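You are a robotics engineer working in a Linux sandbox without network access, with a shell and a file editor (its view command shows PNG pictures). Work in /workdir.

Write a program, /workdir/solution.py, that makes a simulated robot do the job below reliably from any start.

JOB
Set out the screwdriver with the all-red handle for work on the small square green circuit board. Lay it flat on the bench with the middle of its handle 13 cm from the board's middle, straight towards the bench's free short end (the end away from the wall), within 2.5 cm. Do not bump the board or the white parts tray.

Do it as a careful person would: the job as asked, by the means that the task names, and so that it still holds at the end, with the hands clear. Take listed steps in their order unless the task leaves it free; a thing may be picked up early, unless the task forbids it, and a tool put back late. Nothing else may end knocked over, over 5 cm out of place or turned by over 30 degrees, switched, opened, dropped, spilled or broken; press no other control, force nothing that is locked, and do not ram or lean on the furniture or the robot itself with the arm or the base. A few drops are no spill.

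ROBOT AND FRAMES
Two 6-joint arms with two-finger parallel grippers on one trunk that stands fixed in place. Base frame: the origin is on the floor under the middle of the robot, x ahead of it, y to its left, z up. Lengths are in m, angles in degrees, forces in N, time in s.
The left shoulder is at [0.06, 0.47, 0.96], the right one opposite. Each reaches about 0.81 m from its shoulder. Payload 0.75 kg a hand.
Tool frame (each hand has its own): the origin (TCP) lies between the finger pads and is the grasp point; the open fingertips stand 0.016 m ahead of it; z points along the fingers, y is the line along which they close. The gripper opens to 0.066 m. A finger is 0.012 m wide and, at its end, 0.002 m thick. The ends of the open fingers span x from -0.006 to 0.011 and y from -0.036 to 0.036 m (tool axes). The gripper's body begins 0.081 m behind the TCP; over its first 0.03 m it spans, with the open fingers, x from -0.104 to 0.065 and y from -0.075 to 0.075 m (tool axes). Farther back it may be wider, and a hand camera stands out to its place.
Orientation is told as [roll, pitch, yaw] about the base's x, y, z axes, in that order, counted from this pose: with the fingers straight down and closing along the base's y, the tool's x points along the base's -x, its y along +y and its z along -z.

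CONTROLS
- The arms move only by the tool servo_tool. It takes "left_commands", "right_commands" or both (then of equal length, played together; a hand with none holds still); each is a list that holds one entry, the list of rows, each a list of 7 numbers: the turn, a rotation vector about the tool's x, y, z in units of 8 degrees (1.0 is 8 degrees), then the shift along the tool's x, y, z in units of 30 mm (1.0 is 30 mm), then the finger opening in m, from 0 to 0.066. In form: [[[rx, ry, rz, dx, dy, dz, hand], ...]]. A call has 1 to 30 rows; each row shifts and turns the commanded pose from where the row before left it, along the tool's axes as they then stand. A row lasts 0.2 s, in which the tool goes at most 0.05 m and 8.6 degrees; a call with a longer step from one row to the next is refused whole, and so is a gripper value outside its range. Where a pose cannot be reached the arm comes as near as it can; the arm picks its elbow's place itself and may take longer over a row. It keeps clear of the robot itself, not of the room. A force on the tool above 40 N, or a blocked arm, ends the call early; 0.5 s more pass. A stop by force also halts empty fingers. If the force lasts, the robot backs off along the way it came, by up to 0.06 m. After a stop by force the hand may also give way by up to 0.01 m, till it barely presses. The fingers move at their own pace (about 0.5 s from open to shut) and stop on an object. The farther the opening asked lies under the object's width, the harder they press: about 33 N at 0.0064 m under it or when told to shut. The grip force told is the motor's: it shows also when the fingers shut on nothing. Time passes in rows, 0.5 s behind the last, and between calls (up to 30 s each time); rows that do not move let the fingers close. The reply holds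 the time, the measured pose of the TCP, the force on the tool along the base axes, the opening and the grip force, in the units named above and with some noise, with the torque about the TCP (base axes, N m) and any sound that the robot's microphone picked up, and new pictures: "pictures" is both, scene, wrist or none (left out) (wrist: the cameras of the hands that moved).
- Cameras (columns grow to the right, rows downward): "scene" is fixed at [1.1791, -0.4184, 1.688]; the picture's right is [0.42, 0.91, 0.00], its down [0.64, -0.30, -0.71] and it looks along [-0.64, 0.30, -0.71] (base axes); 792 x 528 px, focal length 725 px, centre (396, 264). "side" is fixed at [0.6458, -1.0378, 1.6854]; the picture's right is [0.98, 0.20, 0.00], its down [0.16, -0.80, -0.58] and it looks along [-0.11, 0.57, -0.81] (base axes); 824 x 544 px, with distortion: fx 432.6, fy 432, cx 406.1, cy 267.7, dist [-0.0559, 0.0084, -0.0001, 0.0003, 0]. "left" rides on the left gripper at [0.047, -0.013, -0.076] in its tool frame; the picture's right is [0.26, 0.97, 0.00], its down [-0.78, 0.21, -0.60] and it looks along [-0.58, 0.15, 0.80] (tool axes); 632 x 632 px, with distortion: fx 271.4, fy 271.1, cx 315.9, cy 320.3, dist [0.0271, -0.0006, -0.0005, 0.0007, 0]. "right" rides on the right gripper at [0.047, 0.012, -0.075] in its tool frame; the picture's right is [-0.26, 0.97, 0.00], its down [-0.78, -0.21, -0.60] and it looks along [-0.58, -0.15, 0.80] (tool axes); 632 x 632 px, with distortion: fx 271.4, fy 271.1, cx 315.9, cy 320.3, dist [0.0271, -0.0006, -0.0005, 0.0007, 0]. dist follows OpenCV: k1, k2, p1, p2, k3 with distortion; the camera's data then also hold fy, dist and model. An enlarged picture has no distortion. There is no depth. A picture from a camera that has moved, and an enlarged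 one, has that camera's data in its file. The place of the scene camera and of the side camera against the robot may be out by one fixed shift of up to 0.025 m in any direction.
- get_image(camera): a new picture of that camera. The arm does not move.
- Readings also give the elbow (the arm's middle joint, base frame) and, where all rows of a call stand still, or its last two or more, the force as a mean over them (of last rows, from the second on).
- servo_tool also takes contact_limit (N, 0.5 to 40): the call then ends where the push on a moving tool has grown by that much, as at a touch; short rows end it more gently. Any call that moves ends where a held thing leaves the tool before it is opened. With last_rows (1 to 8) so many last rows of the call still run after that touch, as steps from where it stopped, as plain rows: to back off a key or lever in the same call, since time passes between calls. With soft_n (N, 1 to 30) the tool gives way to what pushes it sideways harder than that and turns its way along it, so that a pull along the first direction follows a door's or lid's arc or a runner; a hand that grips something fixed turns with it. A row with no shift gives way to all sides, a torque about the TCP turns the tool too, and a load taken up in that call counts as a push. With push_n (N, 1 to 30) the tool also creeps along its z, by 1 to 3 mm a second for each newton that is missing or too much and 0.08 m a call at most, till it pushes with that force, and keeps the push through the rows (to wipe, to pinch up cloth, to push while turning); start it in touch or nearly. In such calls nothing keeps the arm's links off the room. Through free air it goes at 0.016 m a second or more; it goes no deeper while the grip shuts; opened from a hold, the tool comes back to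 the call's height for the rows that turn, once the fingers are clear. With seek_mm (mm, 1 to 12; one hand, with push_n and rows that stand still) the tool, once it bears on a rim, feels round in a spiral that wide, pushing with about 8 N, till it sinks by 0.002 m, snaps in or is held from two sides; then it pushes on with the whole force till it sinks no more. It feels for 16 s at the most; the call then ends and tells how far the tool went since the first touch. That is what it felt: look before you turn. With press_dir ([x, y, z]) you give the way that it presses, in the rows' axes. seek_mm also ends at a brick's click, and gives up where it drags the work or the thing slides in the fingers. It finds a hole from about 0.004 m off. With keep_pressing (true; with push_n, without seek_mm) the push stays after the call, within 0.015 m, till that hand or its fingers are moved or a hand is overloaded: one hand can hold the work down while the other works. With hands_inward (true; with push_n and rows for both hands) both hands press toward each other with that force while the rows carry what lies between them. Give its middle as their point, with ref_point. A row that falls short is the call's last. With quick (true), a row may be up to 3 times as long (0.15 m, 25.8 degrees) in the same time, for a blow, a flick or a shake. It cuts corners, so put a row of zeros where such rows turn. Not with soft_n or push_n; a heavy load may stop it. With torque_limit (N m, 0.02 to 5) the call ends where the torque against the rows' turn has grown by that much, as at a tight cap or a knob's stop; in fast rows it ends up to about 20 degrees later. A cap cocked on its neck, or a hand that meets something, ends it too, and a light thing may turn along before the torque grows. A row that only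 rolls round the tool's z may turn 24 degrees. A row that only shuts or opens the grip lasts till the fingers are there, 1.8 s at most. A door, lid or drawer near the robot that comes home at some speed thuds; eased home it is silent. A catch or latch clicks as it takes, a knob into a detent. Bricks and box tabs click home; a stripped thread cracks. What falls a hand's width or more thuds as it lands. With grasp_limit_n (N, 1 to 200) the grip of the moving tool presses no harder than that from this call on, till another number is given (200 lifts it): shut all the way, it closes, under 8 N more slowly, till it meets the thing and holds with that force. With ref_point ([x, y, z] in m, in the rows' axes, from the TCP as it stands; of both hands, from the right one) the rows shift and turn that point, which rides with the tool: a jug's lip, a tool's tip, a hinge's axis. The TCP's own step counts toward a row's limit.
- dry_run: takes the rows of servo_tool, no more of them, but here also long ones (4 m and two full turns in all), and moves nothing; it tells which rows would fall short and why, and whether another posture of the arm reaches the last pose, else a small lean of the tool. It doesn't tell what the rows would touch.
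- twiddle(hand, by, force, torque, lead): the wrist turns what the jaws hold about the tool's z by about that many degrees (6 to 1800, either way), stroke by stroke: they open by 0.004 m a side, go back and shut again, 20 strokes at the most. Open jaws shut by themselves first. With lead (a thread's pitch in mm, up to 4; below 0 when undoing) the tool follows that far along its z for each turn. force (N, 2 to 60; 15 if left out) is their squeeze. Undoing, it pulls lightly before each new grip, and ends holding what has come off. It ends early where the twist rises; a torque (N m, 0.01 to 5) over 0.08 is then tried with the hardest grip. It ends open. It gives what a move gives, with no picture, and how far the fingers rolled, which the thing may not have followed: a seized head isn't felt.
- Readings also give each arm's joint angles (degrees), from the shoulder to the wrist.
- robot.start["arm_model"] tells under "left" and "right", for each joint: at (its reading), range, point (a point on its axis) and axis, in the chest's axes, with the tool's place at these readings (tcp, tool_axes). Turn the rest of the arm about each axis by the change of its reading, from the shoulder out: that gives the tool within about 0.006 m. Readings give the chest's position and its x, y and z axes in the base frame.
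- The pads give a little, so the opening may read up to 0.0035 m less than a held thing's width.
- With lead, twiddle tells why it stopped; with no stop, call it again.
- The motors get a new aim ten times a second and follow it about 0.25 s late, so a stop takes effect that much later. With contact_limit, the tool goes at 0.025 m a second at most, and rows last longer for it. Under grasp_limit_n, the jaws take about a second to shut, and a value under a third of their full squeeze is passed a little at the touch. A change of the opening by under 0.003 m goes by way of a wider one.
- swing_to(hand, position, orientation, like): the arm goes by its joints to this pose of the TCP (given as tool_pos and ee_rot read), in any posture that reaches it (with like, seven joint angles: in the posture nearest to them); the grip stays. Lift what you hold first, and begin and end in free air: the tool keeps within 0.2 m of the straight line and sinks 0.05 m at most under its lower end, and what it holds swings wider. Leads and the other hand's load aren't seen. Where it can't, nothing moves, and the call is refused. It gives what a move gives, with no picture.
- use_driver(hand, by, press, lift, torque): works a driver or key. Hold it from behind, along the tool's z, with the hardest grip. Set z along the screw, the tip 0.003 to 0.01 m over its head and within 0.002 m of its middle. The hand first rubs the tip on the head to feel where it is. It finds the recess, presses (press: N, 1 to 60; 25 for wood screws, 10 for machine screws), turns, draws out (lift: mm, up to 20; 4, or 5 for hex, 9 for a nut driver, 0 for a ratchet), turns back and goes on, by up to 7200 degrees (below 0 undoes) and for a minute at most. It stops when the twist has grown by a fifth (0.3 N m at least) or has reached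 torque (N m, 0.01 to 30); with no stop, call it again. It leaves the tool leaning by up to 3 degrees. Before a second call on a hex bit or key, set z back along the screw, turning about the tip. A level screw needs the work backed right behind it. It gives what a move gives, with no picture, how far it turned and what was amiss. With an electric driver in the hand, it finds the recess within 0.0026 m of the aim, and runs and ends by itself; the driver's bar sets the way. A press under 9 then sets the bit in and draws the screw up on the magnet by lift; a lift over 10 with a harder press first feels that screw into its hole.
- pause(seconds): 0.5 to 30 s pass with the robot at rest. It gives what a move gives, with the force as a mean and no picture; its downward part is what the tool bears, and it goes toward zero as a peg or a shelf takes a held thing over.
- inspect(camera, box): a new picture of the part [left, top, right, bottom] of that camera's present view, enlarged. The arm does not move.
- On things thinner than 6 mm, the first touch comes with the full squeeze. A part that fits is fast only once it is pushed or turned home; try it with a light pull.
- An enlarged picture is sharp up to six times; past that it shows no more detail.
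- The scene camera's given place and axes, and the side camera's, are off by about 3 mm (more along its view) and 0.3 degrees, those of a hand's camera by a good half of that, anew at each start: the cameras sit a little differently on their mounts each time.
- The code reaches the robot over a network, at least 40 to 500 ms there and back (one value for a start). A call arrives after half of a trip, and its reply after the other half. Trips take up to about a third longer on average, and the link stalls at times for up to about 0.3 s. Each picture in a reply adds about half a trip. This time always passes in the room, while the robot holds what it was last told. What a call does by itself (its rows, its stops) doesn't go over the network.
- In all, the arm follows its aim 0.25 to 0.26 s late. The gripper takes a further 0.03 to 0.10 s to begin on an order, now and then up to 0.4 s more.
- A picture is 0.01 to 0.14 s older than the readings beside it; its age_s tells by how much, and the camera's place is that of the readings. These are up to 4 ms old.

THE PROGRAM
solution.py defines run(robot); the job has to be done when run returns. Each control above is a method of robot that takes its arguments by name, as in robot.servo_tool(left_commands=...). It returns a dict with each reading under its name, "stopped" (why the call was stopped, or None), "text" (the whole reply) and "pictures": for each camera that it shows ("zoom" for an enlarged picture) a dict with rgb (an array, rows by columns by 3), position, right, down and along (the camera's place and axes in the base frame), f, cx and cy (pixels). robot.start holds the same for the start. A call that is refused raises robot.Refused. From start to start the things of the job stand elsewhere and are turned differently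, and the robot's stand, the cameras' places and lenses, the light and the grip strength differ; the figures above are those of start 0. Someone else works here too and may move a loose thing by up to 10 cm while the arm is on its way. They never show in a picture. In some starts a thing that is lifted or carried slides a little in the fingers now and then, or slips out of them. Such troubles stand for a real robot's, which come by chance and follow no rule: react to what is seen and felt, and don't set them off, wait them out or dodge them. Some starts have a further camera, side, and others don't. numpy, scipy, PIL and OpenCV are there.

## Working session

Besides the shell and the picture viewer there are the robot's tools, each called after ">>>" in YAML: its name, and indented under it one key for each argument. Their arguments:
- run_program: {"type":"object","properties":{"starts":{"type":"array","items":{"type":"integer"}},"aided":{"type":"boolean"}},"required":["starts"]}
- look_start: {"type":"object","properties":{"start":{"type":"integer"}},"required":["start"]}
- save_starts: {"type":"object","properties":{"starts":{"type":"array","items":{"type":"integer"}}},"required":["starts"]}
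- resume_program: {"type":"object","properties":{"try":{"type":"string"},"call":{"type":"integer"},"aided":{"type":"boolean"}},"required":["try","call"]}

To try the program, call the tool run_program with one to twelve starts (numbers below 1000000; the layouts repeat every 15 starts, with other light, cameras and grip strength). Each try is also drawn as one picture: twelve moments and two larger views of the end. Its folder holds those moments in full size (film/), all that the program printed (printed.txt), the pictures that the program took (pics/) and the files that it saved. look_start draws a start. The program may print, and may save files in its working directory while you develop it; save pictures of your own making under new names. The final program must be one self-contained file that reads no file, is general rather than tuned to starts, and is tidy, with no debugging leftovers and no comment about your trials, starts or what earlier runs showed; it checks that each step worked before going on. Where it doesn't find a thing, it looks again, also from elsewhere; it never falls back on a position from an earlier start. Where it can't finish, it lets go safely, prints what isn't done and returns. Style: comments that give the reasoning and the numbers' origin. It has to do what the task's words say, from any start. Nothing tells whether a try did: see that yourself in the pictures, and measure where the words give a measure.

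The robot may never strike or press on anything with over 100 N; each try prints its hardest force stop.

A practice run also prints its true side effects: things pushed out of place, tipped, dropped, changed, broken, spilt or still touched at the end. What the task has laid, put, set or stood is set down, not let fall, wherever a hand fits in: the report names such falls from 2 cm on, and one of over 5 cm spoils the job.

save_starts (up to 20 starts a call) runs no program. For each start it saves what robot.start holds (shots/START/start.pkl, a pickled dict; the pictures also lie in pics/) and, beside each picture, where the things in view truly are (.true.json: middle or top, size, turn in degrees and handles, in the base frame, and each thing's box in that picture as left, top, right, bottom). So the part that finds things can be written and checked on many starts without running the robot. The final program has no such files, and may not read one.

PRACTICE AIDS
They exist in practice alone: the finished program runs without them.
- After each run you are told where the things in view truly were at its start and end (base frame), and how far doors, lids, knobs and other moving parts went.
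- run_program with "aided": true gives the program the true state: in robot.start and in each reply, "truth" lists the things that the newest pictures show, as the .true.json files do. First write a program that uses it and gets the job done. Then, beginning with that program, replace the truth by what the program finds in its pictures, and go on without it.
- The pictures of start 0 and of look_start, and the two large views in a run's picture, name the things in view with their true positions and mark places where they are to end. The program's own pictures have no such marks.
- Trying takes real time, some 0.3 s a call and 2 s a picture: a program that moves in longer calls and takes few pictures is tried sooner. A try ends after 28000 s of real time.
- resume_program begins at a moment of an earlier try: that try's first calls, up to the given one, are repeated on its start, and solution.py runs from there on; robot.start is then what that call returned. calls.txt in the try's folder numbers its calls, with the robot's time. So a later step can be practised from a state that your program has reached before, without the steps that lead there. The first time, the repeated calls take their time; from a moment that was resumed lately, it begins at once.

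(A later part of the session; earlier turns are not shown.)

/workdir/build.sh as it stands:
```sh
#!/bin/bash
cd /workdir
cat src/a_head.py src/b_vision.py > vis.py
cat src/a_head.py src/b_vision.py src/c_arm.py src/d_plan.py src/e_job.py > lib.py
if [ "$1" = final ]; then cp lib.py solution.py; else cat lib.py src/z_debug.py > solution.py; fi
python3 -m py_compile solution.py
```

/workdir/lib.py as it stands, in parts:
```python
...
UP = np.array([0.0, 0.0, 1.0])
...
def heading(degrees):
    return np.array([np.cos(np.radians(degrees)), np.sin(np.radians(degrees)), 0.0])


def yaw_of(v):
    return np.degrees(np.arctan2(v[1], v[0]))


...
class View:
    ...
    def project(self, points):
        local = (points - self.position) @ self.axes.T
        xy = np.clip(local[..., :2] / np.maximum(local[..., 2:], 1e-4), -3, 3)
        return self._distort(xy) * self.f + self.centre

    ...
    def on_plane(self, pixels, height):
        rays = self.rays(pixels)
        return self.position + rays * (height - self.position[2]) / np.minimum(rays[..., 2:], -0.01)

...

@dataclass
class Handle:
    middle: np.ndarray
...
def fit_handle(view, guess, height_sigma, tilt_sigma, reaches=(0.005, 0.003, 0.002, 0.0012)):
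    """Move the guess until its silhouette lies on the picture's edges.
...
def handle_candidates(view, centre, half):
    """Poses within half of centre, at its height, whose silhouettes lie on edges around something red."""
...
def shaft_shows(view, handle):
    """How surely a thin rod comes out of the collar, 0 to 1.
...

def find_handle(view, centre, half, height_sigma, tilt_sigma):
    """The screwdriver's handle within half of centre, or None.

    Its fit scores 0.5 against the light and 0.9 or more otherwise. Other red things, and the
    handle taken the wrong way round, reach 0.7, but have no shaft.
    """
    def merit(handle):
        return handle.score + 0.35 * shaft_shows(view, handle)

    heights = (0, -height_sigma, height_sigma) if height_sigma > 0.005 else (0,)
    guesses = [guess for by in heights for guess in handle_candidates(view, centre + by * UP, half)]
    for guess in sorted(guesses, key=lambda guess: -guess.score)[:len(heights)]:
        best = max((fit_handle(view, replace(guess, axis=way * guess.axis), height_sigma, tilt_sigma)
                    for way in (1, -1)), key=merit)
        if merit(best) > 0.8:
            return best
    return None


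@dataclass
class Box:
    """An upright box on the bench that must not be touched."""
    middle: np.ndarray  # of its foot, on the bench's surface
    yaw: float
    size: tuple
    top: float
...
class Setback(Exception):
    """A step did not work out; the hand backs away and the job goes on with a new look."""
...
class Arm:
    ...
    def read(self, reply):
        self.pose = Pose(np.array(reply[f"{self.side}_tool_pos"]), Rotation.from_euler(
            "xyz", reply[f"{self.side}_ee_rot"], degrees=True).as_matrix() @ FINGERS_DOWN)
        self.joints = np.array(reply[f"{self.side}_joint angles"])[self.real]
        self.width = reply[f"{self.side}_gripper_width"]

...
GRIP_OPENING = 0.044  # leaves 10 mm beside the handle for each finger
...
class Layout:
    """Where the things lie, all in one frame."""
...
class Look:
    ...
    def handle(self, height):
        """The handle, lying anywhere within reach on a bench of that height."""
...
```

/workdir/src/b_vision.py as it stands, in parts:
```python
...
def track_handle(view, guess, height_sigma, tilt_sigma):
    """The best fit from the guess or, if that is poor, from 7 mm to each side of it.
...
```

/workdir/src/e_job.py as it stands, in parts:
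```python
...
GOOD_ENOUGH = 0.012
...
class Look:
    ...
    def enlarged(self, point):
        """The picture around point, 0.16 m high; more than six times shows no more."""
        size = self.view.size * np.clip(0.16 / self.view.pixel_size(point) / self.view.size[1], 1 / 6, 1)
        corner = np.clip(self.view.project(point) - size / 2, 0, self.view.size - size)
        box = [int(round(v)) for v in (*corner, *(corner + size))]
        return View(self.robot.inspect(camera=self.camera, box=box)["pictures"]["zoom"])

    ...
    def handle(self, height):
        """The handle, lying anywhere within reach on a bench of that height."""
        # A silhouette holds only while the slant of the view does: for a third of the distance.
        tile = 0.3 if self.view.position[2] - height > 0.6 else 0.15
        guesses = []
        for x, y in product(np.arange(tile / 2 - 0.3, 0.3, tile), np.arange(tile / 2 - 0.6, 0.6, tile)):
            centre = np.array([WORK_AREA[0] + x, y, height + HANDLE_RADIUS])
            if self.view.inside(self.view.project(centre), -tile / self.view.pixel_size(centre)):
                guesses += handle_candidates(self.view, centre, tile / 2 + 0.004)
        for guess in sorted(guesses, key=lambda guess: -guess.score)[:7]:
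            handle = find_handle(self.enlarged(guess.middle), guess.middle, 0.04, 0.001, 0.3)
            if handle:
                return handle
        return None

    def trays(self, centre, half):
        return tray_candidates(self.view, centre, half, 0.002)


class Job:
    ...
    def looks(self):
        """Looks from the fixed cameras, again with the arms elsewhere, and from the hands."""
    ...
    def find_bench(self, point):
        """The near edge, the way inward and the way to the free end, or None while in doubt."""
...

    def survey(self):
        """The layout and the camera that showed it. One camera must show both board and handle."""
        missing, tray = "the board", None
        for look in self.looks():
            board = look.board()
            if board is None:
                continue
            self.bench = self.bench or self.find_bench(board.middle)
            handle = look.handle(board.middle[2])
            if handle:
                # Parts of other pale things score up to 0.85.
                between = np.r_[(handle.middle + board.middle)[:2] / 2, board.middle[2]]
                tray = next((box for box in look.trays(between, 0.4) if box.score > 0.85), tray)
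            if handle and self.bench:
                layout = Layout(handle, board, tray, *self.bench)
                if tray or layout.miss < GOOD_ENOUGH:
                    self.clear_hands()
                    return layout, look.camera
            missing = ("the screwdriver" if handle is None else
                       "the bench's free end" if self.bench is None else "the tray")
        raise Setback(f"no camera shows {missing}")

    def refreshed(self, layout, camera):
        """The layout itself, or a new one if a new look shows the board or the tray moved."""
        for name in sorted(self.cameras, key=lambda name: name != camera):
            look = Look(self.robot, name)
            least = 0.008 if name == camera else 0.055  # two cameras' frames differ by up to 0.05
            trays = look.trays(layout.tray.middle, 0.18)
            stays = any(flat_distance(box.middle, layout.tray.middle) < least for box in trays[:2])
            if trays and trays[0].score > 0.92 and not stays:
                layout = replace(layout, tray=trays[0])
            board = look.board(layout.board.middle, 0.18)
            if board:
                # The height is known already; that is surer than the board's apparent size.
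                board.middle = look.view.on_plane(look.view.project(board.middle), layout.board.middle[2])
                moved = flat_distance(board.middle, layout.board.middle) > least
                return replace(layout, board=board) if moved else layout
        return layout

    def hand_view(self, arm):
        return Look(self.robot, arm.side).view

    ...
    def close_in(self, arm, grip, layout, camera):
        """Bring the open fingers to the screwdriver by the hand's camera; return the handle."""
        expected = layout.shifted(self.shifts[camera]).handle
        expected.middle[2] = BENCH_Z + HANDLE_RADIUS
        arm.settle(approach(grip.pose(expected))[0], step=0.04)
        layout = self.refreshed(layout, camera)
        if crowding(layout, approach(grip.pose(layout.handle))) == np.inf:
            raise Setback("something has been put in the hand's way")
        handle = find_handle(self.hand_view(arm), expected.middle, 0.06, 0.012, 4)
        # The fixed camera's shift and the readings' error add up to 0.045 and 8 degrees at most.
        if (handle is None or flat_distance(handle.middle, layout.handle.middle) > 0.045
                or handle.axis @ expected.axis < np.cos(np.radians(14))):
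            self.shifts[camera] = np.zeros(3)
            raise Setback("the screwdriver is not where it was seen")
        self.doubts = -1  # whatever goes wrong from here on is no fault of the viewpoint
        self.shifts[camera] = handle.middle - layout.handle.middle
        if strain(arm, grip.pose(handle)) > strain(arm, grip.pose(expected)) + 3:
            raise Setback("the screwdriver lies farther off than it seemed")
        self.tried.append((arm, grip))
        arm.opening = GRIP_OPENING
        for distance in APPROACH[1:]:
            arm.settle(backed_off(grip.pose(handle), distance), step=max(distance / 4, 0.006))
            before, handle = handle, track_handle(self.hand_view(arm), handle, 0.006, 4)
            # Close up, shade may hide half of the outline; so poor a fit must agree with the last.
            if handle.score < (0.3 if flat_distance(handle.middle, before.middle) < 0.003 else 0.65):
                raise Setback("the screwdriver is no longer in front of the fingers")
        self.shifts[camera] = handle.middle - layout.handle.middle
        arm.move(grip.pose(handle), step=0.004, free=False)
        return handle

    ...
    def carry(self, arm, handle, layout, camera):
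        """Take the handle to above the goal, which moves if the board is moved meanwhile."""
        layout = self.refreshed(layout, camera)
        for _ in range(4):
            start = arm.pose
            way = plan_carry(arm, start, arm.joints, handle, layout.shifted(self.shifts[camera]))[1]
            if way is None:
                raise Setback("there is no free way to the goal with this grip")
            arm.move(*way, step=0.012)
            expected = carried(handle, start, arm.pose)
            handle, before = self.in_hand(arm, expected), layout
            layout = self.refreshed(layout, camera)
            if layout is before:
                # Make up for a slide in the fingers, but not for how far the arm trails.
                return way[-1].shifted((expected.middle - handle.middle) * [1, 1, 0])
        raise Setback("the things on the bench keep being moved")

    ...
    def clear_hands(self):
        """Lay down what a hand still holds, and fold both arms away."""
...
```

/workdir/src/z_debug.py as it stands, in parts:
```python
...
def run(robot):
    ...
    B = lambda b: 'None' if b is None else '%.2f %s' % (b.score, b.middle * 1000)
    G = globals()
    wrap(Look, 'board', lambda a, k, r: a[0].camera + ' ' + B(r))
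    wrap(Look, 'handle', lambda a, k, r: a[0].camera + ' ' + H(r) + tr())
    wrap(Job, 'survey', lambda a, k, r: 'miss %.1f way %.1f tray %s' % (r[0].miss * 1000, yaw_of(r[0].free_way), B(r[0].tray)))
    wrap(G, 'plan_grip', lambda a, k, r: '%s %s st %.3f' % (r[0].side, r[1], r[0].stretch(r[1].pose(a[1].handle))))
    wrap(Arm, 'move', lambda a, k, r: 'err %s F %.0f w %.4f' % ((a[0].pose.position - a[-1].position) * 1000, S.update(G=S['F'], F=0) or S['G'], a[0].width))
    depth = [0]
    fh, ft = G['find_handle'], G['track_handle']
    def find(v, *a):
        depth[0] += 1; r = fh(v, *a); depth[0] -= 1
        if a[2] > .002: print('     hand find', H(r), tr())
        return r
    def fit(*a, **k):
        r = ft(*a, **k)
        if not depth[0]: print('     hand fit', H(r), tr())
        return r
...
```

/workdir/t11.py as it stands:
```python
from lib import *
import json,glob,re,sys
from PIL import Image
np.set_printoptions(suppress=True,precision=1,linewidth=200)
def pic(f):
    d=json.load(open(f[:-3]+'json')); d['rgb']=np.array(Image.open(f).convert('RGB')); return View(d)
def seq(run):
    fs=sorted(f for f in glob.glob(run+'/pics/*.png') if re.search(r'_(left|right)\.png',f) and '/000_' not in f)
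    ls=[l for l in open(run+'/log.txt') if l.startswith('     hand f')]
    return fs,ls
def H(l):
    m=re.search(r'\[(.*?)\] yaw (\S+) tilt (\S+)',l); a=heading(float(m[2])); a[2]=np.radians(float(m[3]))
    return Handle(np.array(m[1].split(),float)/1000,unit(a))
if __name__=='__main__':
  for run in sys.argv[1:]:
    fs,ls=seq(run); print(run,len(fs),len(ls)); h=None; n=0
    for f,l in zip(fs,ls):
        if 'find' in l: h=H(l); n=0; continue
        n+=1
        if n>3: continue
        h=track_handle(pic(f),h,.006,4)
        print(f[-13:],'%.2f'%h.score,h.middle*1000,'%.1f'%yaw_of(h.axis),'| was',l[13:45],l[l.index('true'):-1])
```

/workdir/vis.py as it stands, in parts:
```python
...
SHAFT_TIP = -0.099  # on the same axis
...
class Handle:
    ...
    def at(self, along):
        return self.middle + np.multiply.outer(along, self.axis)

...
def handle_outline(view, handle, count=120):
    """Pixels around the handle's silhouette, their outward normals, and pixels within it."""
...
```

>>> run_program:
  starts: [131,133,136,138,140,142,144,149]
  aided: true

```text
start 131: the program ran to its end; ended at 137 s after 81 calls; force stops 0; side effects: none; picture: runs/014_start131/film.png
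truly, at the start (base frame, m): red screwdriver middle [0.553, -0.037, 0.792], turned -180.0 degrees; bare bench edge top [0.425, -0.33, 0.78], turned 90.0 degrees; power board middle [0.412, -0.093, 0.784], turned 90.0 degrees; white parts tray middle [0.676, 0.048, 0.797], turned -40.0 degrees; orange left-turning propeller middle [0.626, -0.15, 0.783], turned -171.0 degrees; orange right-turning propeller middle [0.611, -0.292, 0.783], turned -134.0 degrees
truly, at the end (base frame, m): red screwdriver middle [0.385, 0.022, 0.792], turned -154.0 degrees; bare bench edge top [0.425, -0.33, 0.78], turned 90.0 degrees; power board middle [0.412, -0.093, 0.784], turned 90.0 degrees; white parts tray middle [0.676, 0.048, 0.797], turned -40.0 degrees
truly, parts that move: beeper switch turns from -16 (shut) to 16 (open) degrees: -16 at the start, -16 to -16 on the way, -16 at the end; transmitter model wheel turns from 0 (shut) to 360 (open) degrees: -0 at the start, -0 to -0 on the way, -0 at the end; pitch stick turns from 0 (shut) to 24 (open) degrees: -0.1 at the start, -0.1 to -0.1 on the way, -0.1 at the end; roll stick turns from 0 (shut) to 22 (open) degrees: -0 at the start, -0 to -0 on the way, -0 at the end; transmitter select key slides from 0 (shut) to 1 (open) mm: -0 at the start, -0 to -0 on the way, -0 at the end; arm switch turns from -16 (shut) to 16 (open) degrees: -16 at the start, -16 to -16 on the way, -16 at the end; transmitter back key slides from 0 (shut) to 1 (open) mm: -0 at the start, -0 to -0 on the way, -0 at the end
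mode relay
Done: the handle's middle lies 3 mm from the goal.

start 133: the program ran to its end; ended at 197 s after 84 calls; force stops 0; side effects: none; picture: runs/014_start133/film.png
truly, at the start (base frame, m): red screwdriver middle [0.583, 0.055, 0.792], turned -180.0 degrees; bare bench edge top [0.475, -0.38, 0.78], turned 90.0 degrees; power board middle [0.5, -0.157, 0.784], turned 90.0 degrees; white parts tray middle [0.732, -0.041, 0.797], turned 83.0 degrees; orange left-turning propeller middle [0.676, -0.2, 0.783], turned -171.0 degrees
truly, at the end (base frame, m): red screwdriver middle [0.471, -0.028, 0.792], turned 173.0 degrees; bare bench edge top [0.475, -0.38, 0.78], turned 90.0 degrees; power board middle [0.5, -0.157, 0.784], turned 90.0 degrees; white parts tray middle [0.732, -0.041, 0.797], turned 83.0 degrees
truly, parts that move: beeper switch turns from -16 (shut) to 16 (open) degrees: -16 at the start, -16 to -16 on the way, -16 at the end; transmitter model wheel turns from 0 (shut) to 360 (open) degrees: -0 at the start, -0 to -0 on the way, -0 at the end; pitch stick turns from 0 (shut) to 24 (open) degrees: -0.1 at the start, -0.1 to -0.1 on the way, -0.1 at the end; roll stick turns from 0 (shut) to 22 (open) degrees: -0 at the start, -0 to -0 on the way, -0 at the end
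mode hand
Done: the handle's middle lies 5 mm from the goal.

start 136: the program ran to its end; ended at 186 s after 97 calls; force stops 0; side effects: none; picture: runs/014_start136/film.png
truly, at the start (base frame, m): red screwdriver middle [0.643, -0.146, 0.792], turned -180.0 degrees; bare bench edge top [0.425, -0.43, 0.78], turned 90.0 degrees; power board middle [0.385, -0.178, 0.784], turned 90.0 degrees; white parts tray middle [0.715, -0.082, 0.797], turned -81.0 degrees; orange right-turning propeller middle [0.611, -0.392, 0.783], turned -134.0 degrees; orange left-turning propeller middle [0.626, -0.25, 0.783], turned -171.0 degrees; capacitor middle [0.621, -0.501, 0.79], turned -170.0 degrees; spare battery connector middle [0.663, -0.503, 0.784], turned 131.0 degrees; green left-turning propeller middle [0.715, -0.342, 0.783], turned 152.0 degrees; purple battery plug middle [0.689, -0.501, 0.784], turned 96.0 degrees; purple standoff middle [0.705, -0.504, 0.783], turned 90.0 degrees; battery lead middle [0.676, -0.561, 0.79]
truly, at the end (base frame, m): red screwdriver middle [0.363, -0.068, 0.792], turned -140.0 degrees; bare bench edge top [0.425, -0.43, 0.78], turned 90.0 degrees; power board middle [0.385, -0.178, 0.784], turned 90.0 degrees; white parts tray middle [0.715, -0.082, 0.797], turned -81.0 degrees
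truly, parts that move: beeper switch turns from -16 (shut) to 16 (open) degrees: -16 at the start, -16 to -16 on the way, -16 at the end; transmitter model wheel turns from 0 (shut) to 360 (open) degrees: -0 at the start, -0 to -0 on the way, -0 at the end; pitch stick turns from 0 (shut) to 24 (open) degrees: -0.1 at the start, -0.1 to -0.1 on the way, -0.1 at the end; roll stick turns from 0 (shut) to 22 (open) degrees: -0 at the start, -0 to -0 on the way, -0 at the end; transmitter select key slides from 0 (shut) to 1 (open) mm: -0 at the start, -0 to -0 on the way, -0 at the end; arm switch turns from -16 (shut) to 16 (open) degrees: -16 at the start, -16 to -16 on the way, -16 at the end; transmitter back key slides from 0 (shut) to 1 (open) mm: -0 at the start, -0 to -0 on the way, -0 at the end; transmitter cal key slides from 0 (shut) to 1 (open) mm: -0 at the start, -0 to -0 on the way, -0 at the end
mode relay
Setback: the screwdriver is no longer in front of the fingers.
Done: the handle's middle lies 2 mm from the goal.

start 138: the program ran to its end; ended at 179 s after 93 calls; force stops 0; side effects: none; picture: runs/014_start138/film.png
truly, at the start (base frame, m): red screwdriver middle [0.585, 0.114, 0.792], turned -180.0 degrees; bare bench edge top [0.425, -0.28, 0.78], turned 90.0 degrees; power board middle [0.375, -0.145, 0.784], turned 90.0 degrees; white parts tray middle [0.707, 0.017, 0.797], turned 70.0 degrees; orange right-turning propeller middle [0.611, -0.242, 0.783], turned -134.0 degrees; orange left-turning propeller middle [0.626, -0.1, 0.783], turned -171.0 degrees; capacitor middle [0.621, -0.351, 0.79], turned -170.0 degrees; green left-turning propeller middle [0.715, -0.192, 0.783], turned 152.0 degrees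; spare battery connector middle [0.663, -0.353, 0.784], turned 131.0 degrees; purple battery plug middle [0.689, -0.351, 0.784], turned 96.0 degrees; purple standoff middle [0.705, -0.354, 0.783], turned 90.0 degrees; battery lead middle [0.676, -0.411, 0.79]; battery lead middle [0.683, -0.411, 0.79]; beeper switch middle [0.818, -0.064, 0.854], turned to -16.0 degrees (shut -16.0, open 16.0); arm switch middle [0.824, -0.18, 0.854], turned to -16.0 degrees (shut -16.0, open 16.0)
truly, at the end (base frame, m): red screwdriver middle [0.354, 0.009, 0.792], turned 127.0 degrees; bare bench edge top [0.425, -0.28, 0.78], turned 90.0 degrees; power board middle [0.375, -0.145, 0.784], turned 90.0 degrees; white parts tray middle [0.707, 0.017, 0.797], turned 70.0 degrees
truly, parts that move: beeper switch turns from -16 (shut) to 16 (open) degrees: -16 at the start, -16 to -16 on the way, -16 at the end; arm switch turns from -16 (shut) to 16 (open) degrees: -16 at the start, -16 to -16 on the way, -16 at the end; transmitter model wheel turns from 0 (shut) to 360 (open) degrees: -0 at the start, -0 to -0 on the way, -0 at the end; roll stick turns from 0 (shut) to 22 (open) degrees: -0 at the start, -0 to -0 on the way, -0 at the end
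mode relay
Setback: the screwdriver is no longer in front of the fingers.
Done: the handle's middle lies 1 mm from the goal.

start 140: the program ran to its end; ended at 175 s after 79 calls; force stops 0; side effects: none; picture: runs/014_start140/film.png
truly, at the start (base frame, m): red screwdriver middle [0.55, -0.032, 0.792], turned -180.0 degrees; bare bench edge top [0.425, -0.38, 0.78], turned 90.0 degrees; power board middle [0.41, -0.323, 0.784], turned 90.0 degrees; white parts tray middle [0.708, -0.041, 0.797], turned -57.0 degrees; orange right-turning propeller middle [0.611, -0.342, 0.783], turned -134.0 degrees; orange left-turning propeller middle [0.626, -0.2, 0.783], turned -171.0 degrees; capacitor middle [0.621, -0.451, 0.79], turned -170.0 degrees; green left-turning propeller middle [0.715, -0.292, 0.783], turned 152.0 degrees; spare battery connector middle [0.663, -0.453, 0.784], turned 131.0 degrees; purple battery plug middle [0.689, -0.451, 0.784], turned 96.0 degrees; purple standoff middle [0.705, -0.454, 0.783], turned 90.0 degrees; battery lead middle [0.676, -0.511, 0.79]; battery lead middle [0.683, -0.511, 0.79]; arm switch middle [0.824, -0.28, 0.854], turned to -16.0 degrees (shut -16.0, open 16.0); beeper switch middle [0.818, -0.164, 0.854], turned to -16.0 degrees (shut -16.0, open 16.0); transmitter model wheel middle [0.828, -0.222, 0.847], turned to -0.0 degrees (shut 0.0, open 360.0)
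truly, at the end (base frame, m): red screwdriver middle [0.379, -0.196, 0.792], turned 179.0 degrees; bare bench edge top [0.425, -0.38, 0.78], turned 90.0 degrees; power board middle [0.41, -0.323, 0.784], turned 90.0 degrees; white parts tray middle [0.708, -0.041, 0.797], turned -57.0 degrees
truly, parts that move: arm switch turns from -16 (shut) to 16 (open) degrees: -16 at the start, -16 to -16 on the way, -16 at the end; beeper switch turns from -16 (shut) to 16 (open) degrees: -16 at the start, -16 to -16 on the way, -16 at the end; transmitter model wheel turns from 0 (shut) to 360 (open) degrees: -0 at the start, -0 to -0 on the way, -0 at the end; pitch stick turns from 0 (shut) to 24 (open) degrees: -0.1 at the start, -0.1 to -0.1 on the way, -0.1 at the end; roll stick turns from 0 (shut) to 22 (open) degrees: -0 at the start, -0 to -0 on the way, -0 at the end; transmitter select key slides from 0 (shut) to 1 (open) mm: -0 at the start, -0 to -0 on the way, -0 at the end
mode relay
Done: the handle's middle lies 3 mm from the goal.

start 142: the program ran to its end; ended at 183 s after 85 calls; force stops 0; side effects: none; picture: runs/014_start142/film.png
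truly, at the start (base frame, m): red screwdriver middle [0.602, 0.075, 0.792], turned -180.0 degrees; bare bench edge top [0.475, -0.38, 0.78], turned 90.0 degrees; power board middle [0.442, -0.227, 0.784], turned 90.0 degrees; white parts tray middle [0.769, -0.016, 0.797], turned -8.0 degrees; orange left-turning propeller middle [0.676, -0.2, 0.783], turned -171.0 degrees; orange right-turning propeller middle [0.661, -0.342, 0.783], turned -134.0 degrees; capacitor middle [0.671, -0.451, 0.79], turned -170.0 degrees
truly, at the end (base frame, m): red screwdriver middle [0.417, -0.087, 0.792], turned 152.0 degrees; bare bench edge top [0.475, -0.38, 0.78], turned 90.0 degrees; power board middle [0.442, -0.227, 0.784], turned 90.0 degrees; white parts tray middle [0.769, -0.016, 0.797], turned -8.0 degrees
truly, parts that move: beeper switch turns from -16 (shut) to 16 (open) degrees: -16 at the start, -16 to -16 on the way, -16 at the end
mode hand
Done: the handle's middle lies 4 mm from the goal.

start 144: the program ran to its end; ended at 252 s after 133 calls; force stops 0; side effects: none; picture: runs/014_start144/film.png
truly, at the start (base frame, m): red screwdriver middle [0.581, -0.039, 0.792], turned -180.0 degrees; bare bench edge top [0.425, -0.38, 0.78], turned 90.0 degrees; power board middle [0.431, -0.098, 0.784], turned 90.0 degrees; white parts tray middle [0.694, 0.038, 0.797], turned 174.0 degrees; orange left-turning propeller middle [0.626, -0.2, 0.783], turned -171.0 degrees; orange right-turning propeller middle [0.611, -0.342, 0.783], turned -134.0 degrees
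truly, at the end (base frame, m): red screwdriver middle [0.402, 0.036, 0.792], turned 165.0 degrees; bare bench edge top [0.425, -0.38, 0.78], turned 90.0 degrees; power board middle [0.431, -0.098, 0.784], turned 90.0 degrees; white parts tray middle [0.694, 0.038, 0.797], turned 174.0 degrees
truly, parts that move: beeper switch turns from -16 (shut) to 16 (open) degrees: -16 at the start, -16 to -16 on the way, -16 at the end; transmitter model wheel turns from 0 (shut) to 360 (open) degrees: -0 at the start, -0 to -0 on the way, -0 at the end; pitch stick turns from 0 (shut) to 24 (open) degrees: -0.1 at the start, -0.1 to -0.1 on the way, -0.1 at the end; roll stick turns from 0 (shut) to 22 (open) degrees: -0 at the start, -0 to -0 on the way, -0 at the end; transmitter select key slides from 0 (shut) to 1 (open) mm: -0 at the start, -0 to -0 on the way, -0 at the end; transmitter back key slides from 0 (shut) to 1 (open) mm: -0 at the start, -0 to -0 on the way, -0 at the end; arm switch turns from -16 (shut) to 16 (open) degrees: -16 at the start, -16 to -16 on the way, -16 at the end
mode offset
Setback: stopped in row 6 (right hand): the held thing left the tool; the commanded pose is now the measured o
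Setback: the screwdriver is no longer in front of the fingers.
Setback: stopped in row 6 (left hand): the held thing left the tool; the commanded pose is now the measured on
Done: the handle's middle lies 5 mm from the goal.

start 149: the program ran to its end; ended at 217 s after 103 calls; force stops 0; side effects: none; picture: runs/014_start149/film.png
truly, at the start (base frame, m): red screwdriver middle [0.536, 0.018, 0.792], turned -180.0 degrees; bare bench edge top [0.425, -0.33, 0.78], turned 90.0 degrees; power board middle [0.391, -0.18, 0.784], turned 90.0 degrees; white parts tray middle [0.7, 0.002, 0.797], turned -74.0 degrees; orange left-turning propeller middle [0.626, -0.15, 0.783], turned -171.0 degrees; orange right-turning propeller middle [0.611, -0.292, 0.783], turned -134.0 degrees
truly, at the end (base frame, m): red screwdriver middle [0.363, -0.037, 0.792], turned 152.0 degrees; bare bench edge top [0.425, -0.33, 0.78], turned 90.0 degrees; power board middle [0.391, -0.18, 0.784], turned 90.0 degrees; white parts tray middle [0.7, 0.002, 0.797], turned -74.0 degrees
truly, parts that move: beeper switch turns from -16 (shut) to 16 (open) degrees: -16 at the start, -16 to -16 on the way, -16 at the end; transmitter model wheel turns from 0 (shut) to 360 (open) degrees: -0 at the start, -0 to -0 on the way, -0 at the end; pitch stick turns from 0 (shut) to 24 (open) degrees: -0.1 at the start, -0.1 to -0.1 on the way, -0.1 at the end; roll stick turns from 0 (shut) to 22 (open) degrees: -0 at the start, -0 to -0 on the way, -0 at the end
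mode relay
Setback: the screwdriver is not where it was seen.
Setback: the screwdriver is not where it was seen.
Setback: the screwdriver is not where it was seen.
Done: the handle's middle lies 1 mm from the goal.
```

```bash
cd /workdir && grep -E "plan_grip|survey|STOP|Setback|hand find|handle s" runs/014_start149/log.txt | cut -c1-130;  echo; grep -E "plan_grip|survey|STOP|Setback|hand f" runs/014_start144/log.txt | cut -c1-125; for s in 133 142; do grep -E "plan_grip|survey|STOP|Setback|hand find|handle |board (l|r)" runs/014_start$s/log.txt | cut -c1-125; done; for s in 136 138; do grep -B4 Setback runs/014_start$s/log.txt | grep "hand f"; done
```

```text
   7 handle scene 0.95 [582.1  18.7 796.9] yaw -0.3 tilt -0.0 true [565.5  18.  792. ] -180.0 0 (3.7s)
   7 survey miss 191.0 way 89.8 tray 1.00 [715.    1.  784.3] (8.1s)
   7 plan_grip left Grip(way=1, pitch=48, roll=-8, along=-0.004, skew=0) st 0.568 (1.4s)
     hand find 0.72 [564.7   5.4 791.3] yaw 178.8 tilt -3.7  true [565.5  18.  792. ] -180.0 0
Setback: the screwdriver is not where it was seen.
  30 handle side 1.00 [579.2  25.1 793.5] yaw 0.1 tilt -0.2 true [565.5  18.  792. ] -180.0 0 (4.7s)
  30 survey miss 190.4 way 89.8 tray 1.00 [716.4   9.2 781.4] (8.0s)
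  30 plan_grip left Grip(way=1, pitch=44, roll=-8, along=-0.004, skew=0) st 0.567 (1.2s)
     hand find 0.70 [565.3   4.9 792.6] yaw 179.5 tilt -3.7  true [565.5  18.  792. ] -180.0 0
Setback: the screwdriver is not where it was seen.
  56 handle scene 0.96 [582.   18.5 796.4] yaw -0.2 tilt -0.0 true [565.5  18.  792. ] -180.0 0 (3.9s)
  56 survey miss 191.0 way 89.8 tray 1.00 [714.8   0.7 783.8] (7.6s)
  56 plan_grip left Grip(way=1, pitch=48, roll=-8, along=-0.004, skew=0) st 0.568 (1.5s)
     hand find 0.73 [564.6   5.3 791. ] yaw 178.9 tilt -3.7  true [565.5  18.  792. ] -180.0 0
Setback: the screwdriver is not where it was seen.
  88 handle side 1.00 [580.   25.  794.5] yaw 0.1 tilt -0.3 true [565.5  18.  792. ] -180.0 0 (4.7s)
  88 survey miss 190.2 way 89.8 tray 1.00 [715.3   9.3 782.3] (8.5s)
  88 plan_grip left Grip(way=1, pitch=44, roll=-8, along=-0.004, skew=0) st 0.567 (1.6s)
     hand find 0.97 [561.    5.6 796.8] yaw -0.8 tilt 0.9  true [565.5  18.  792. ] -180.0 0
 157 handle scene 0.98 [459.3  49.1 796.6] yaw -0.3 tilt -0.1 true [443.5  48.  792. ] -180.0 0 (4.1s)
 157 survey miss 114.3 way 89.8 tray 1.00 [715.5   0.1 783.9] (7.5s)
 157 plan_grip left Grip(way=1, pitch=30, roll=0, along=-0.004, skew=0) st 0.514 (0.7s)
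     hand find 0.85 [439.7  34.4 796.2] yaw -0.5 tilt 1.2  true [443.5  48.  792. ] -180.0 0
 213 handle scene 0.98 [403.6 -50.5 796. ] yaw -28.0 tilt 0.0 true [389.  -50.8 792. ] 152.0 0 (3.1s)
 213 survey miss 0.8 way 89.8 tray 1.00 [715.7   0.3 784.1] (6.0s)

   7 survey miss 196.0 way 89.7 tray 1.00 [707.   41.4 788.4] (8.9s)
   7 plan_grip right Grip(way=1, pitch=48, roll=8, along=-0.012, skew=0) st 0.579 (0.8s)
     hand find 0.98 [608.9 -37.7 789.4] yaw 2.8 tilt 1.5  true [610.5 -39.  792. ] -180.0 0
     hand fit 0.96 [608.2 -37.3 789.7] yaw 2.7 tilt 1.4  true [610.5 -39.  792. ] -180.0 0
     hand fit 0.94 [607.4 -37.8 790.8] yaw 2.6 tilt 0.9  true [610.5 -39.  792. ] -180.0 0
     hand fit 0.77 [607.  -38.  790.8] yaw 2.6 tilt 0.4  true [610.5 -39.  792. ] -180.0 0
   STOP servo_tool stopped in row 6 (right hand): the held thing left the tool; the commanded pose is now the measured one
Setback: stopped in row 6 (right hand): the held thing left the tool; the commanded pose is now the measured one.
  50 survey miss 198.1 way 89.7 tray 1.00 [707.5  41.1 788.7] (7.5s)
  50 plan_grip right Grip(way=1, pitch=48, roll=8, along=-0.012, skew=0) st 0.568 (0.7s)
     hand find 0.97 [609.2 -41.4 789.4] yaw -0.4 tilt 1.2  true [611.5 -43.5 792. ] 177.0 0
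     hand fit 0.95 [608.8 -41.8 789.9] yaw -0.5 tilt 1.4  true [611.5 -43.5 792. ] 177.0 0
     hand fit 0.94 [608.  -42.2 790.4] yaw -0.6 tilt 0.8  true [611.5 -43.5 792. ] 177.0 0
     hand fit 0.77 [607.6 -42.4 790.5] yaw -0.6 tilt 0.5  true [611.5 -43.5 792. ] 177.0 0
     hand fit 0.82 [606.9 -47.1 814.5] yaw -0.0 tilt -0.0  true [611.5 -48.5 815. ] 177.0 3
     hand fit 0.68 [458.2  36.7 812.5] yaw -0.6 tilt 0.2  true [463.5  35.5 815. ] 177.0 3
 117 survey miss 38.5 way 89.7 tray 1.00 [708.6  41.2 788.5] (7.9s)
 117 plan_grip left Grip(way=1, pitch=20, roll=0, along=-0.004, skew=0) st 0.539 (1.0s)
     hand find 0.90 [468.3  34.6 790.7] yaw 0.7 tilt 0.1  true [466.5  40.  792. ] 178.0 0
     hand fit 0.00 [470.7  33.5 791.7] yaw -0.2 tilt 0.6  true [408.7  94.4 792. ] 167.0 0
Setback: the screwdriver is no longer in front of the fingers.
 150 survey miss 65.4 way 89.7 tray 1.00 [708.   40.  788.8] (8.3s)
 150 plan_grip left Grip(way=1, pitch=10, roll=0, along=-0.004, skew=0) st 0.489 (0.8s)
     hand find 0.86 [409.7  87.4 791.1] yaw -9.9 tilt 1.8  true [408.7  94.4 792. ] 167.0 0
     hand fit 0.86 [409.5  89.4 791.6] yaw -9.9 tilt 1.6  true [408.7  94.4 792. ] 167.0 0
     hand fit 0.91 [409.8  90.4 792. ] yaw -9.6 tilt 1.2  true [408.7  94.4 792. ] 167.0 0
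     hand fit 0.93 [409.9  91.1 791.6] yaw -9.6 tilt 1.2  true [408.7  94.4 792. ] 167.0 0
   STOP servo_tool stopped in row 6 (left hand): the held thing left the tool; the commanded pose is now the measured one
Setback: stopped in row 6 (left hand): the held thing left the tool; the commanded pose is now the measured one.
 191 survey miss 63.1 way 89.7 tray 1.00 [707.8  41.4 788.6] (7.4s)
 191 plan_grip left Grip(way=1, pitch=10, roll=0, along=-0.004, skew=0) st 0.488 (0.4s)
     hand find 0.86 [414.   86.  791.1] yaw -13.0 tilt 2.4  true [413.4  92.9 792. ] 164.0 0
     hand fit 0.85 [413.5  87.9 791.6] yaw -13.0 tilt 1.8  true [413.4  92.9 792. ] 164.0 0
     hand fit 0.91 [413.8  89.2 791.8] yaw -12.6 tilt 1.6  true [413.4  92.9 792. ] 164.0 0
     hand fit 0.96 [414.1  89.4 791.7] yaw -12.8 tilt 1.4  true [413.4  92.9 792. ] 164.0 0
     hand fit 0.84 [415.6  87.9 821.6] yaw -11.7 tilt 1.0  true [414.5  91.4 820. ] 165.0 12
     hand fit 0.82 [426.9  28.2 815.1] yaw -10.8 tilt 0.7  true [426.6  31.9 814. ] 166.0 12
 248 survey miss 4.6 way 89.7 tray 1.00 [709.2  40.6 789.2] (7.9s)
  10 board left 0.93 [ 499.1 -161.5  770. ] (0.7s)
  10 handle left 0.87 [630.7  50.3 782.4] yaw -1.4 tilt 0.1 true [612.5  55.  792. ] -180.0 0 (6.6s)
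  29 board right 0.89 [ 508.2 -152.3  787.1] (0.7s)
  29 handle right None true [612.5  55.  792. ] -180.0 0 (15.0s)
  53 board left 0.92 [ 498.7 -161.   769.8] (0.8s)
  53 handle left 0.82 [630.7  48.9 782.1] yaw -3.2 tilt -0.0 true [612.5  55.  792. ] -180.0 0 (7.7s)
  71 board right 0.90 [ 508.  -152.5  785.9] (0.8s)
  71 handle right None true [612.5  55.  792. ] -180.0 0 (15.6s)
  96 board left 0.93 [ 500.6 -159.2  772.8] (0.8s)
  96 handle left 0.81 [632.1  52.2 785. ] yaw -1.3 tilt 0.1 true [612.5  55.  792. ] -180.0 0 (7.8s)
 115 board right 0.89 [ 511.  -151.9  789.4] (0.8s)
 115 handle right 0.97 [611.1  63.3 801.1] yaw 3.3 tilt 0.2 true [612.5  55.  792. ] -180.0 0 (5.9s)
 130 handle scene 0.88 [617.   60.8 793. ] yaw 1.6 tilt -0.2 true [612.5  55.  792. ] -180.0 0 (3.7s)
 130 survey miss 142.9 way 90.6 tray 1.00 [738.4 -37.  781.2] (82.7s)
 130 plan_grip left Grip(way=1, pitch=48, roll=-8, along=-0.004, skew=0) st 0.564 (0.7s)
     hand find 0.98 [612.7  53.  792.4] yaw -1.7 tilt 1.0  true [612.5  55.  792. ] -180.0 0
 192 handle scene 0.83 [505.4 -29.2 793.5] yaw -5.9 tilt -0.3 true [500.3 -31.6 792. ] 173.0 0 (4.1s)
 192 survey miss 5.1 way 90.6 tray 0.99 [738.7 -36.  781.3] (7.9s)
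   9 board left None (1.6s)
  19 board right 0.95 [ 428.3 -231.3  765.6] (0.7s)
  19 handle right None true [631.5  75.  792. ] -180.0 0 (13.7s)
  42 board left 0.76 [ 435.  -222.2  752.5] (0.9s)
  42 handle left 0.50 [673.1  72.4 765.3] yaw -2.0 tilt 0.2 true [631.5  75.  792. ] -180.0 0 (7.3s)
  59 board right 0.95 [ 429.5 -227.6  767.9] (0.8s)
  59 handle right None true [631.5  75.  792. ] -180.0 0 (15.5s)
  84 board left 0.82 [ 443.7 -219.2  762.8] (0.8s)
  84 handle left 0.53 [680.4  83.5 775. ] yaw -1.2 tilt 0.2 true [631.5  75.  792. ] -180.0 0 (7.9s)
 103 board right 0.94 [ 430.5 -232.7  765.4] (0.8s)
 103 handle right 0.86 [618.6  74.2 776.7] yaw -0.9 tilt -0.2 true [631.5  75.  792. ] -180.0 0 (7.4s)
 117 handle scene 1.00 [630.2  62.4 795.6] yaw 0.3 tilt -0.3 true [631.5  75.  792. ] -180.0 0 (4.5s)
 117 survey miss 259.3 way 90.0 tray 1.00 [768.  -27.6 783.3] (74.7s)
 117 plan_grip left Grip(way=1, pitch=48, roll=-8, along=-0.012, skew=0) st 0.565 (0.5s)
     hand find 0.82 [640.   75.9 798.8] yaw -2.3 tilt 2.0  true [631.5  75.  792. ] -180.0 0
 180 handle scene 0.95 [ 440.4 -114.7  795.3] yaw -27.8 tilt -0.3 true [ 443.  -100.8  792. ] 152.0 0 (3.2s)
 180 survey miss 4.1 way 90.0 tray 1.00 [767.1 -30.1 783.3] (6.7s)
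     hand find 0.94 [ 675.1 -148.   790.7] yaw 0.5 tilt 0.1  true [ 672.5 -146.   792. ] -180.0 0
     hand fit 0.00 [ 675.1 -148.   790.7] yaw 0.5 tilt 0.1  true [ 607.4 -174.9  792. ] -176.0 0
     hand fit 0.89 [614.8 110.6 794. ] yaw 1.5 tilt 0.1  true [614.5 114.  792. ] -180.0 0
     hand fit 0.37 [603.6 106.4 804.8] yaw 10.1 tilt -3.6  true [551.5  94.  792. ] -178.0 0
```

```bash
cd /workdir && python3 - <<'EOF'
p='src/b_vision.py'; s=open(p).read()
a=s.index('def find_handle'); b=s.index('@dataclass\nclass Box')
s=s[:a]+'''def find_handle(view, centre, half, height_sigma, tilt_sigma):
    """The screwdriver's handle within half of centre, or None.

    Its fit scores 0.5 against the light and 0.9 or more otherwise. Other red things, and the
    handle taken the wrong way round, reach 0.7, but have no shaft.
    """
    def merit(handle):
        return handle.score + 0.35 * shaft_shows(view, handle)

    heights = (0, -height_sigma, height_sigma) if height_sigma > 0.005 else (0,)
    guesses = [guess for by in heights for guess in handle_candidates(view, centre + by * UP, half)]
    for guess in sorted(guesses, key=lambda guess: -guess.score)[:len(heights)]:
        fits = [fit_handle(view, guess, height_sigma, tilt_sigma)]
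        for _ in range(2):  # turned end for end, one fit is a better start than the guess was
            start = max(fits, key=merit) if fits[0].score > 0.4 else guess
            turned = Handle(view.on_plane(view.project(start.middle), guess.middle[2]),
                            -heading(yaw_of(fits[-1].axis)))
            fits.append(fit_handle(view, turned, height_sigma, tilt_sigma))
        best = max(fits, key=merit)
        if merit(best) > 0.8:
            return best
    return None


'''+s[b:]
open(p,'w').write(s)
EOF
cp lib.py lib_old.py; ./build.sh; cat > t12.py <<'EOF'
from t11 import *
import lib, lib_old
from multiprocessing import Pool
cases=[]
for run in sorted(glob.glob('runs/009_*')+glob.glob('runs/01[0-9]_*')):
    try: fs,ls=seq(run)
    except: continue
    if len(fs)!=len(ls): continue
    for f,l in zip(fs,ls):
        m=re.search(r'true \[(.*?)\] (\S+)',l)
        if 'find' in l and m: cases.append((f,np.array(m[1].split(),float)/1000,float(m[2])+180))
def one(c):
    f,m,y=c; v=pic(f); out=[]
    for L in (lib_old,lib):
        for k in range(2):
            rng=np.random.default_rng(k)
            h=L.find_handle(v,m+np.r_[rng.uniform(-.025,.025,2),0],.06,.012,4)
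            out.append(-1 if h is None else h.score if h.axis@heading(y)>.97 else -2)
    return f,out
if __name__=='__main__':
    with Pool(2) as P: R=P.map(one,cases,1)
    for f,o in R:
        if min(o)<.8: print(f,np.round(o,2).tolist())
    print(len(R))
EOF
OMP_NUM_THREADS=1 python3 t12.py
```

```text
runs/014_start149/pics/011_left.png [-2, -2, -2, -2]
runs/014_start149/pics/021_left.png [-2, -2, -2, -2]
runs/014_start149/pics/033_left.png [-2, -2, -2, -2]
55
```

```bash
cd /workdir && python3 - <<'EOF'
from t11 import *
v=pic('runs/014_start149/pics/011_left.png'); c=np.array([.582,.0187,.7917])
gs=[g for by in (0,-.012,.012) for g in handle_candidates(v,c+by*UP,.06)]
im=cv2.resize(np.uint8(v.rgb[...,::-1]),None,fx=3,fy=3)
for g in gs:
    print('guess %.2f'%g.score,g.middle*1000,yaw_of(g.axis))
    for w in (1,-1):
        h=fit_handle(v,replace(g,axis=w*g.axis),.012,4); print('   %.2f %.2f'%(h.score,shaft_shows(v,h)),h.middle*1000,'%.1f %.1f'%(yaw_of(h.axis),np.degrees(h.axis[2])))
g=max(gs,key=lambda g:g.score)
for w,col in ((1,(255,255,0)),(-1,(0,255,0))):
    h=fit_handle(v,replace(g,axis=w*g.axis),.012,4)
    for p in handle_outline(v,h)[0]: cv2.circle(im,tuple(int(x) for x in p*3+1),1,col,-1)
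    cv2.circle(im,tuple(int(x) for x in v.project(h.at(SHAFT_TIP))*3+1),4,col,-1)
p=(v.project(g.middle)*3).astype(int)
cv2.imwrite('pics/m.png',im[p[1]-300:p[1]+200,p[0]-250:p[0]+250])
EOF
```

```text
guess 1.00 [564.    2.7 791.7] 0.0
   0.96 0.00 [559.3   5.8 795.6] -1.0 0.7
   0.72 0.84 [564.9   5.3 791.1] 178.9 -3.8
guess 0.67 [596.    4.7 791.7] 176.0
   0.66 0.34 [587.8   5.2 792.4] 179.5 -3.3
   0.37 0.23 [587.4   5.3 790. ] -3.8 -1.5
guess 0.51 [532.    8.7 791.7] -8.000000000000025
   0.42 0.00 [543.    5.8 791.6] -0.4 3.9
   0.12 0.45 [514.4  10.8 810. ] 173.7 -0.5
guess 0.98 [580.    4.7 779.7] 176.0
   0.69 0.87 [566.4   5.3 792.1] 178.2 -0.2
   0.96 0.00 [559.4   5.8 795.5] -1.0 0.8
guess 0.66 [612.    2.7 779.7] 176.0
   0.67 0.44 [587.4   5.2 791.6] 179.3 -0.2
   0.36 0.78 [581.5   5.6 789.3] -3.7 3.4
guess 0.61 [548.    6.7 779.7] -8.000000000000025
   0.40 0.00 [542.6   5.7 789.9] -0.8 2.8
   0.35 1.00 [549.8   4.1 775.5] 173.6 -2.4
guess 0.94 [554.    6.7 803.7] 0.0
   0.95 0.00 [559.2   5.8 795.7] -1.0 0.6
   0.71 0.85 [563.1   5.5 792.9] 178.4 -2.5
guess 0.54 [586.    2.7 803.7] 176.0
   0.66 0.31 [587.9   5.3 792.2] 179.6 -2.5
   0.48 0.38 [571.    8.2 807.2] 1.4 -3.0
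guess 0.49 [522.    4.7 803.7] 8.0
   0.25 0.00 [528.5   2.6 800.6] 7.6 -0.4
   0.00 0.00 [522.    4.7 803.7] -172.0 -0.0
```

View /workdir/pics/m.png

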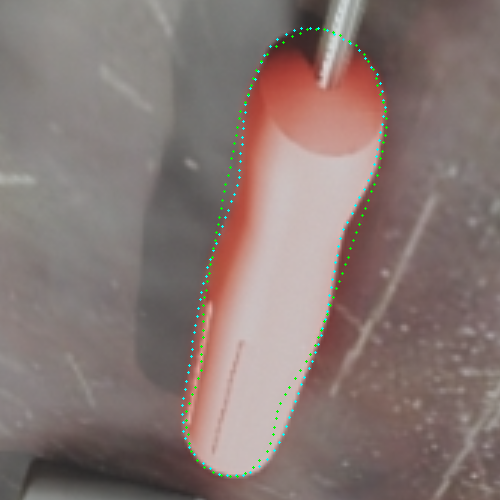

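```bash
cd /workdir && python3 - <<'EOF'
p='src/b_vision.py'; s=open(p).read()
a=s.index('def find_handle'); b=s.index('@dataclass\nclass Box')
s=s[:a]+'''def find_handle(view, centre):
    """The screwdriver's handle, lying level at centre's height and within 0.04 of it, or None.

    Its fit scores 0.5 against the light and 0.9 or more otherwise. Other red things, and the
    handle taken the wrong way round, reach 0.7, but have no shaft.
    """
    def merit(handle):
        return handle.score + 0.35 * shaft_shows(view, handle)

    fits = [fit_handle(view, replace(guess, axis=way * guess.axis), 0.001, 0.3)
            for guess in handle_candidates(view, centre, 0.04)[:1] for way in (1, -1)]
    return max((fit for fit in fits if merit(fit) > 0.8), key=merit, default=None)


def spot_handle(view, expected):
    """The handle near its expected place in a hand's picture, or None.

    The shaft may leave that picture, so the handle is taken the expected way round. The
    readings' height errs by up to 0.012 and their tilt by 4 degrees.
    """
    guesses = [guess for by in (0, -0.012, 0.012)
               for guess in handle_candidates(view, expected.middle + by * UP, 0.06)]
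    for guess in sorted(guesses, key=lambda guess: -guess.score)[:3]:
        way = np.copysign(1, guess.axis @ expected.axis)
        handle = track_handle(view, replace(guess, axis=way * guess.axis), 0.012, 4)
        if handle.score > 0.7:
            return handle
    return None


'''+s[b:]
open(p,'w').write(s)
p='src/e_job.py'; s=open(p).read()
s=s.replace("find_handle(self.enlarged(guess.middle), guess.middle, 0.04, 0.001, 0.3)","find_handle(self.enlarged(guess.middle), guess.middle)")
s=s.replace('''        handle = find_handle(self.hand_view(arm), expected.middle, 0.06, 0.012, 4)
''','''        self.tried.append((arm, grip))
        handle = spot_handle(self.hand_view(arm), expected)
''')
s=s.replace('''        self.tried.append((arm, grip))
        arm.opening = GRIP_OPENING''','''        arm.opening = GRIP_OPENING''')
a=s.index('    def survey'); b=s.index('    def refreshed')
s=s[:a]+'''    def survey(self):
        """The layout and the camera that showed it; one camera must show all of it."""
        missing = "the board"
        for look in self.looks():
            board = look.board()
            if board is None:
                continue
            self.bench = self.bench or self.find_bench(board.middle)
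            handle = look.handle(board.middle[2])
            if handle is None or self.bench is None:
                missing = "the bench's free end" if handle else "the screwdriver"
                continue
            between = np.r_[(handle.middle + board.middle)[:2] / 2, board.middle[2]]
            # Parts of other pale things score up to 0.85.
            tray = next((box for box in look.trays(between, 0.4) if box.score > 0.85), None)
            layout = Layout(handle, board, tray, *self.bench)
            if tray or layout.miss < GOOD_ENOUGH:
                self.clear_hands()
                return layout, look.camera
            missing = "the tray"
        raise Setback(f"no camera shows {missing}")

'''+s[b:]
open(p,'w').write(s)
p='src/z_debug.py'; s=open(p).read()
s=s.replace("G['find_handle']","G['spot_handle']").replace("if a[2] > .002: print","print")
open(p,'w').write(s)
EOF
sed -i "s/^MODES = .*/MODES = ['stop']/" src/z_debug.py; ./build.sh
python3 - <<'EOF'
s=open('/workdir/t12.py').read()
s=s.replace("for L in (lib_old,lib):","for L in (lib,):").replace("range(2)","range(4)").replace("L.find_handle(v,m+np.r_[rng.uniform(-.025,.025,2),0],.06,.012,4)","L.spot_handle(v,Handle(m+np.r_[rng.uniform(-.025,.025,2),0],heading(y)))")
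open('/workdir/t12.py','w').write(s)
EOF
OMP_NUM_THREADS=1 python3 t12.py
```

```text
55
```

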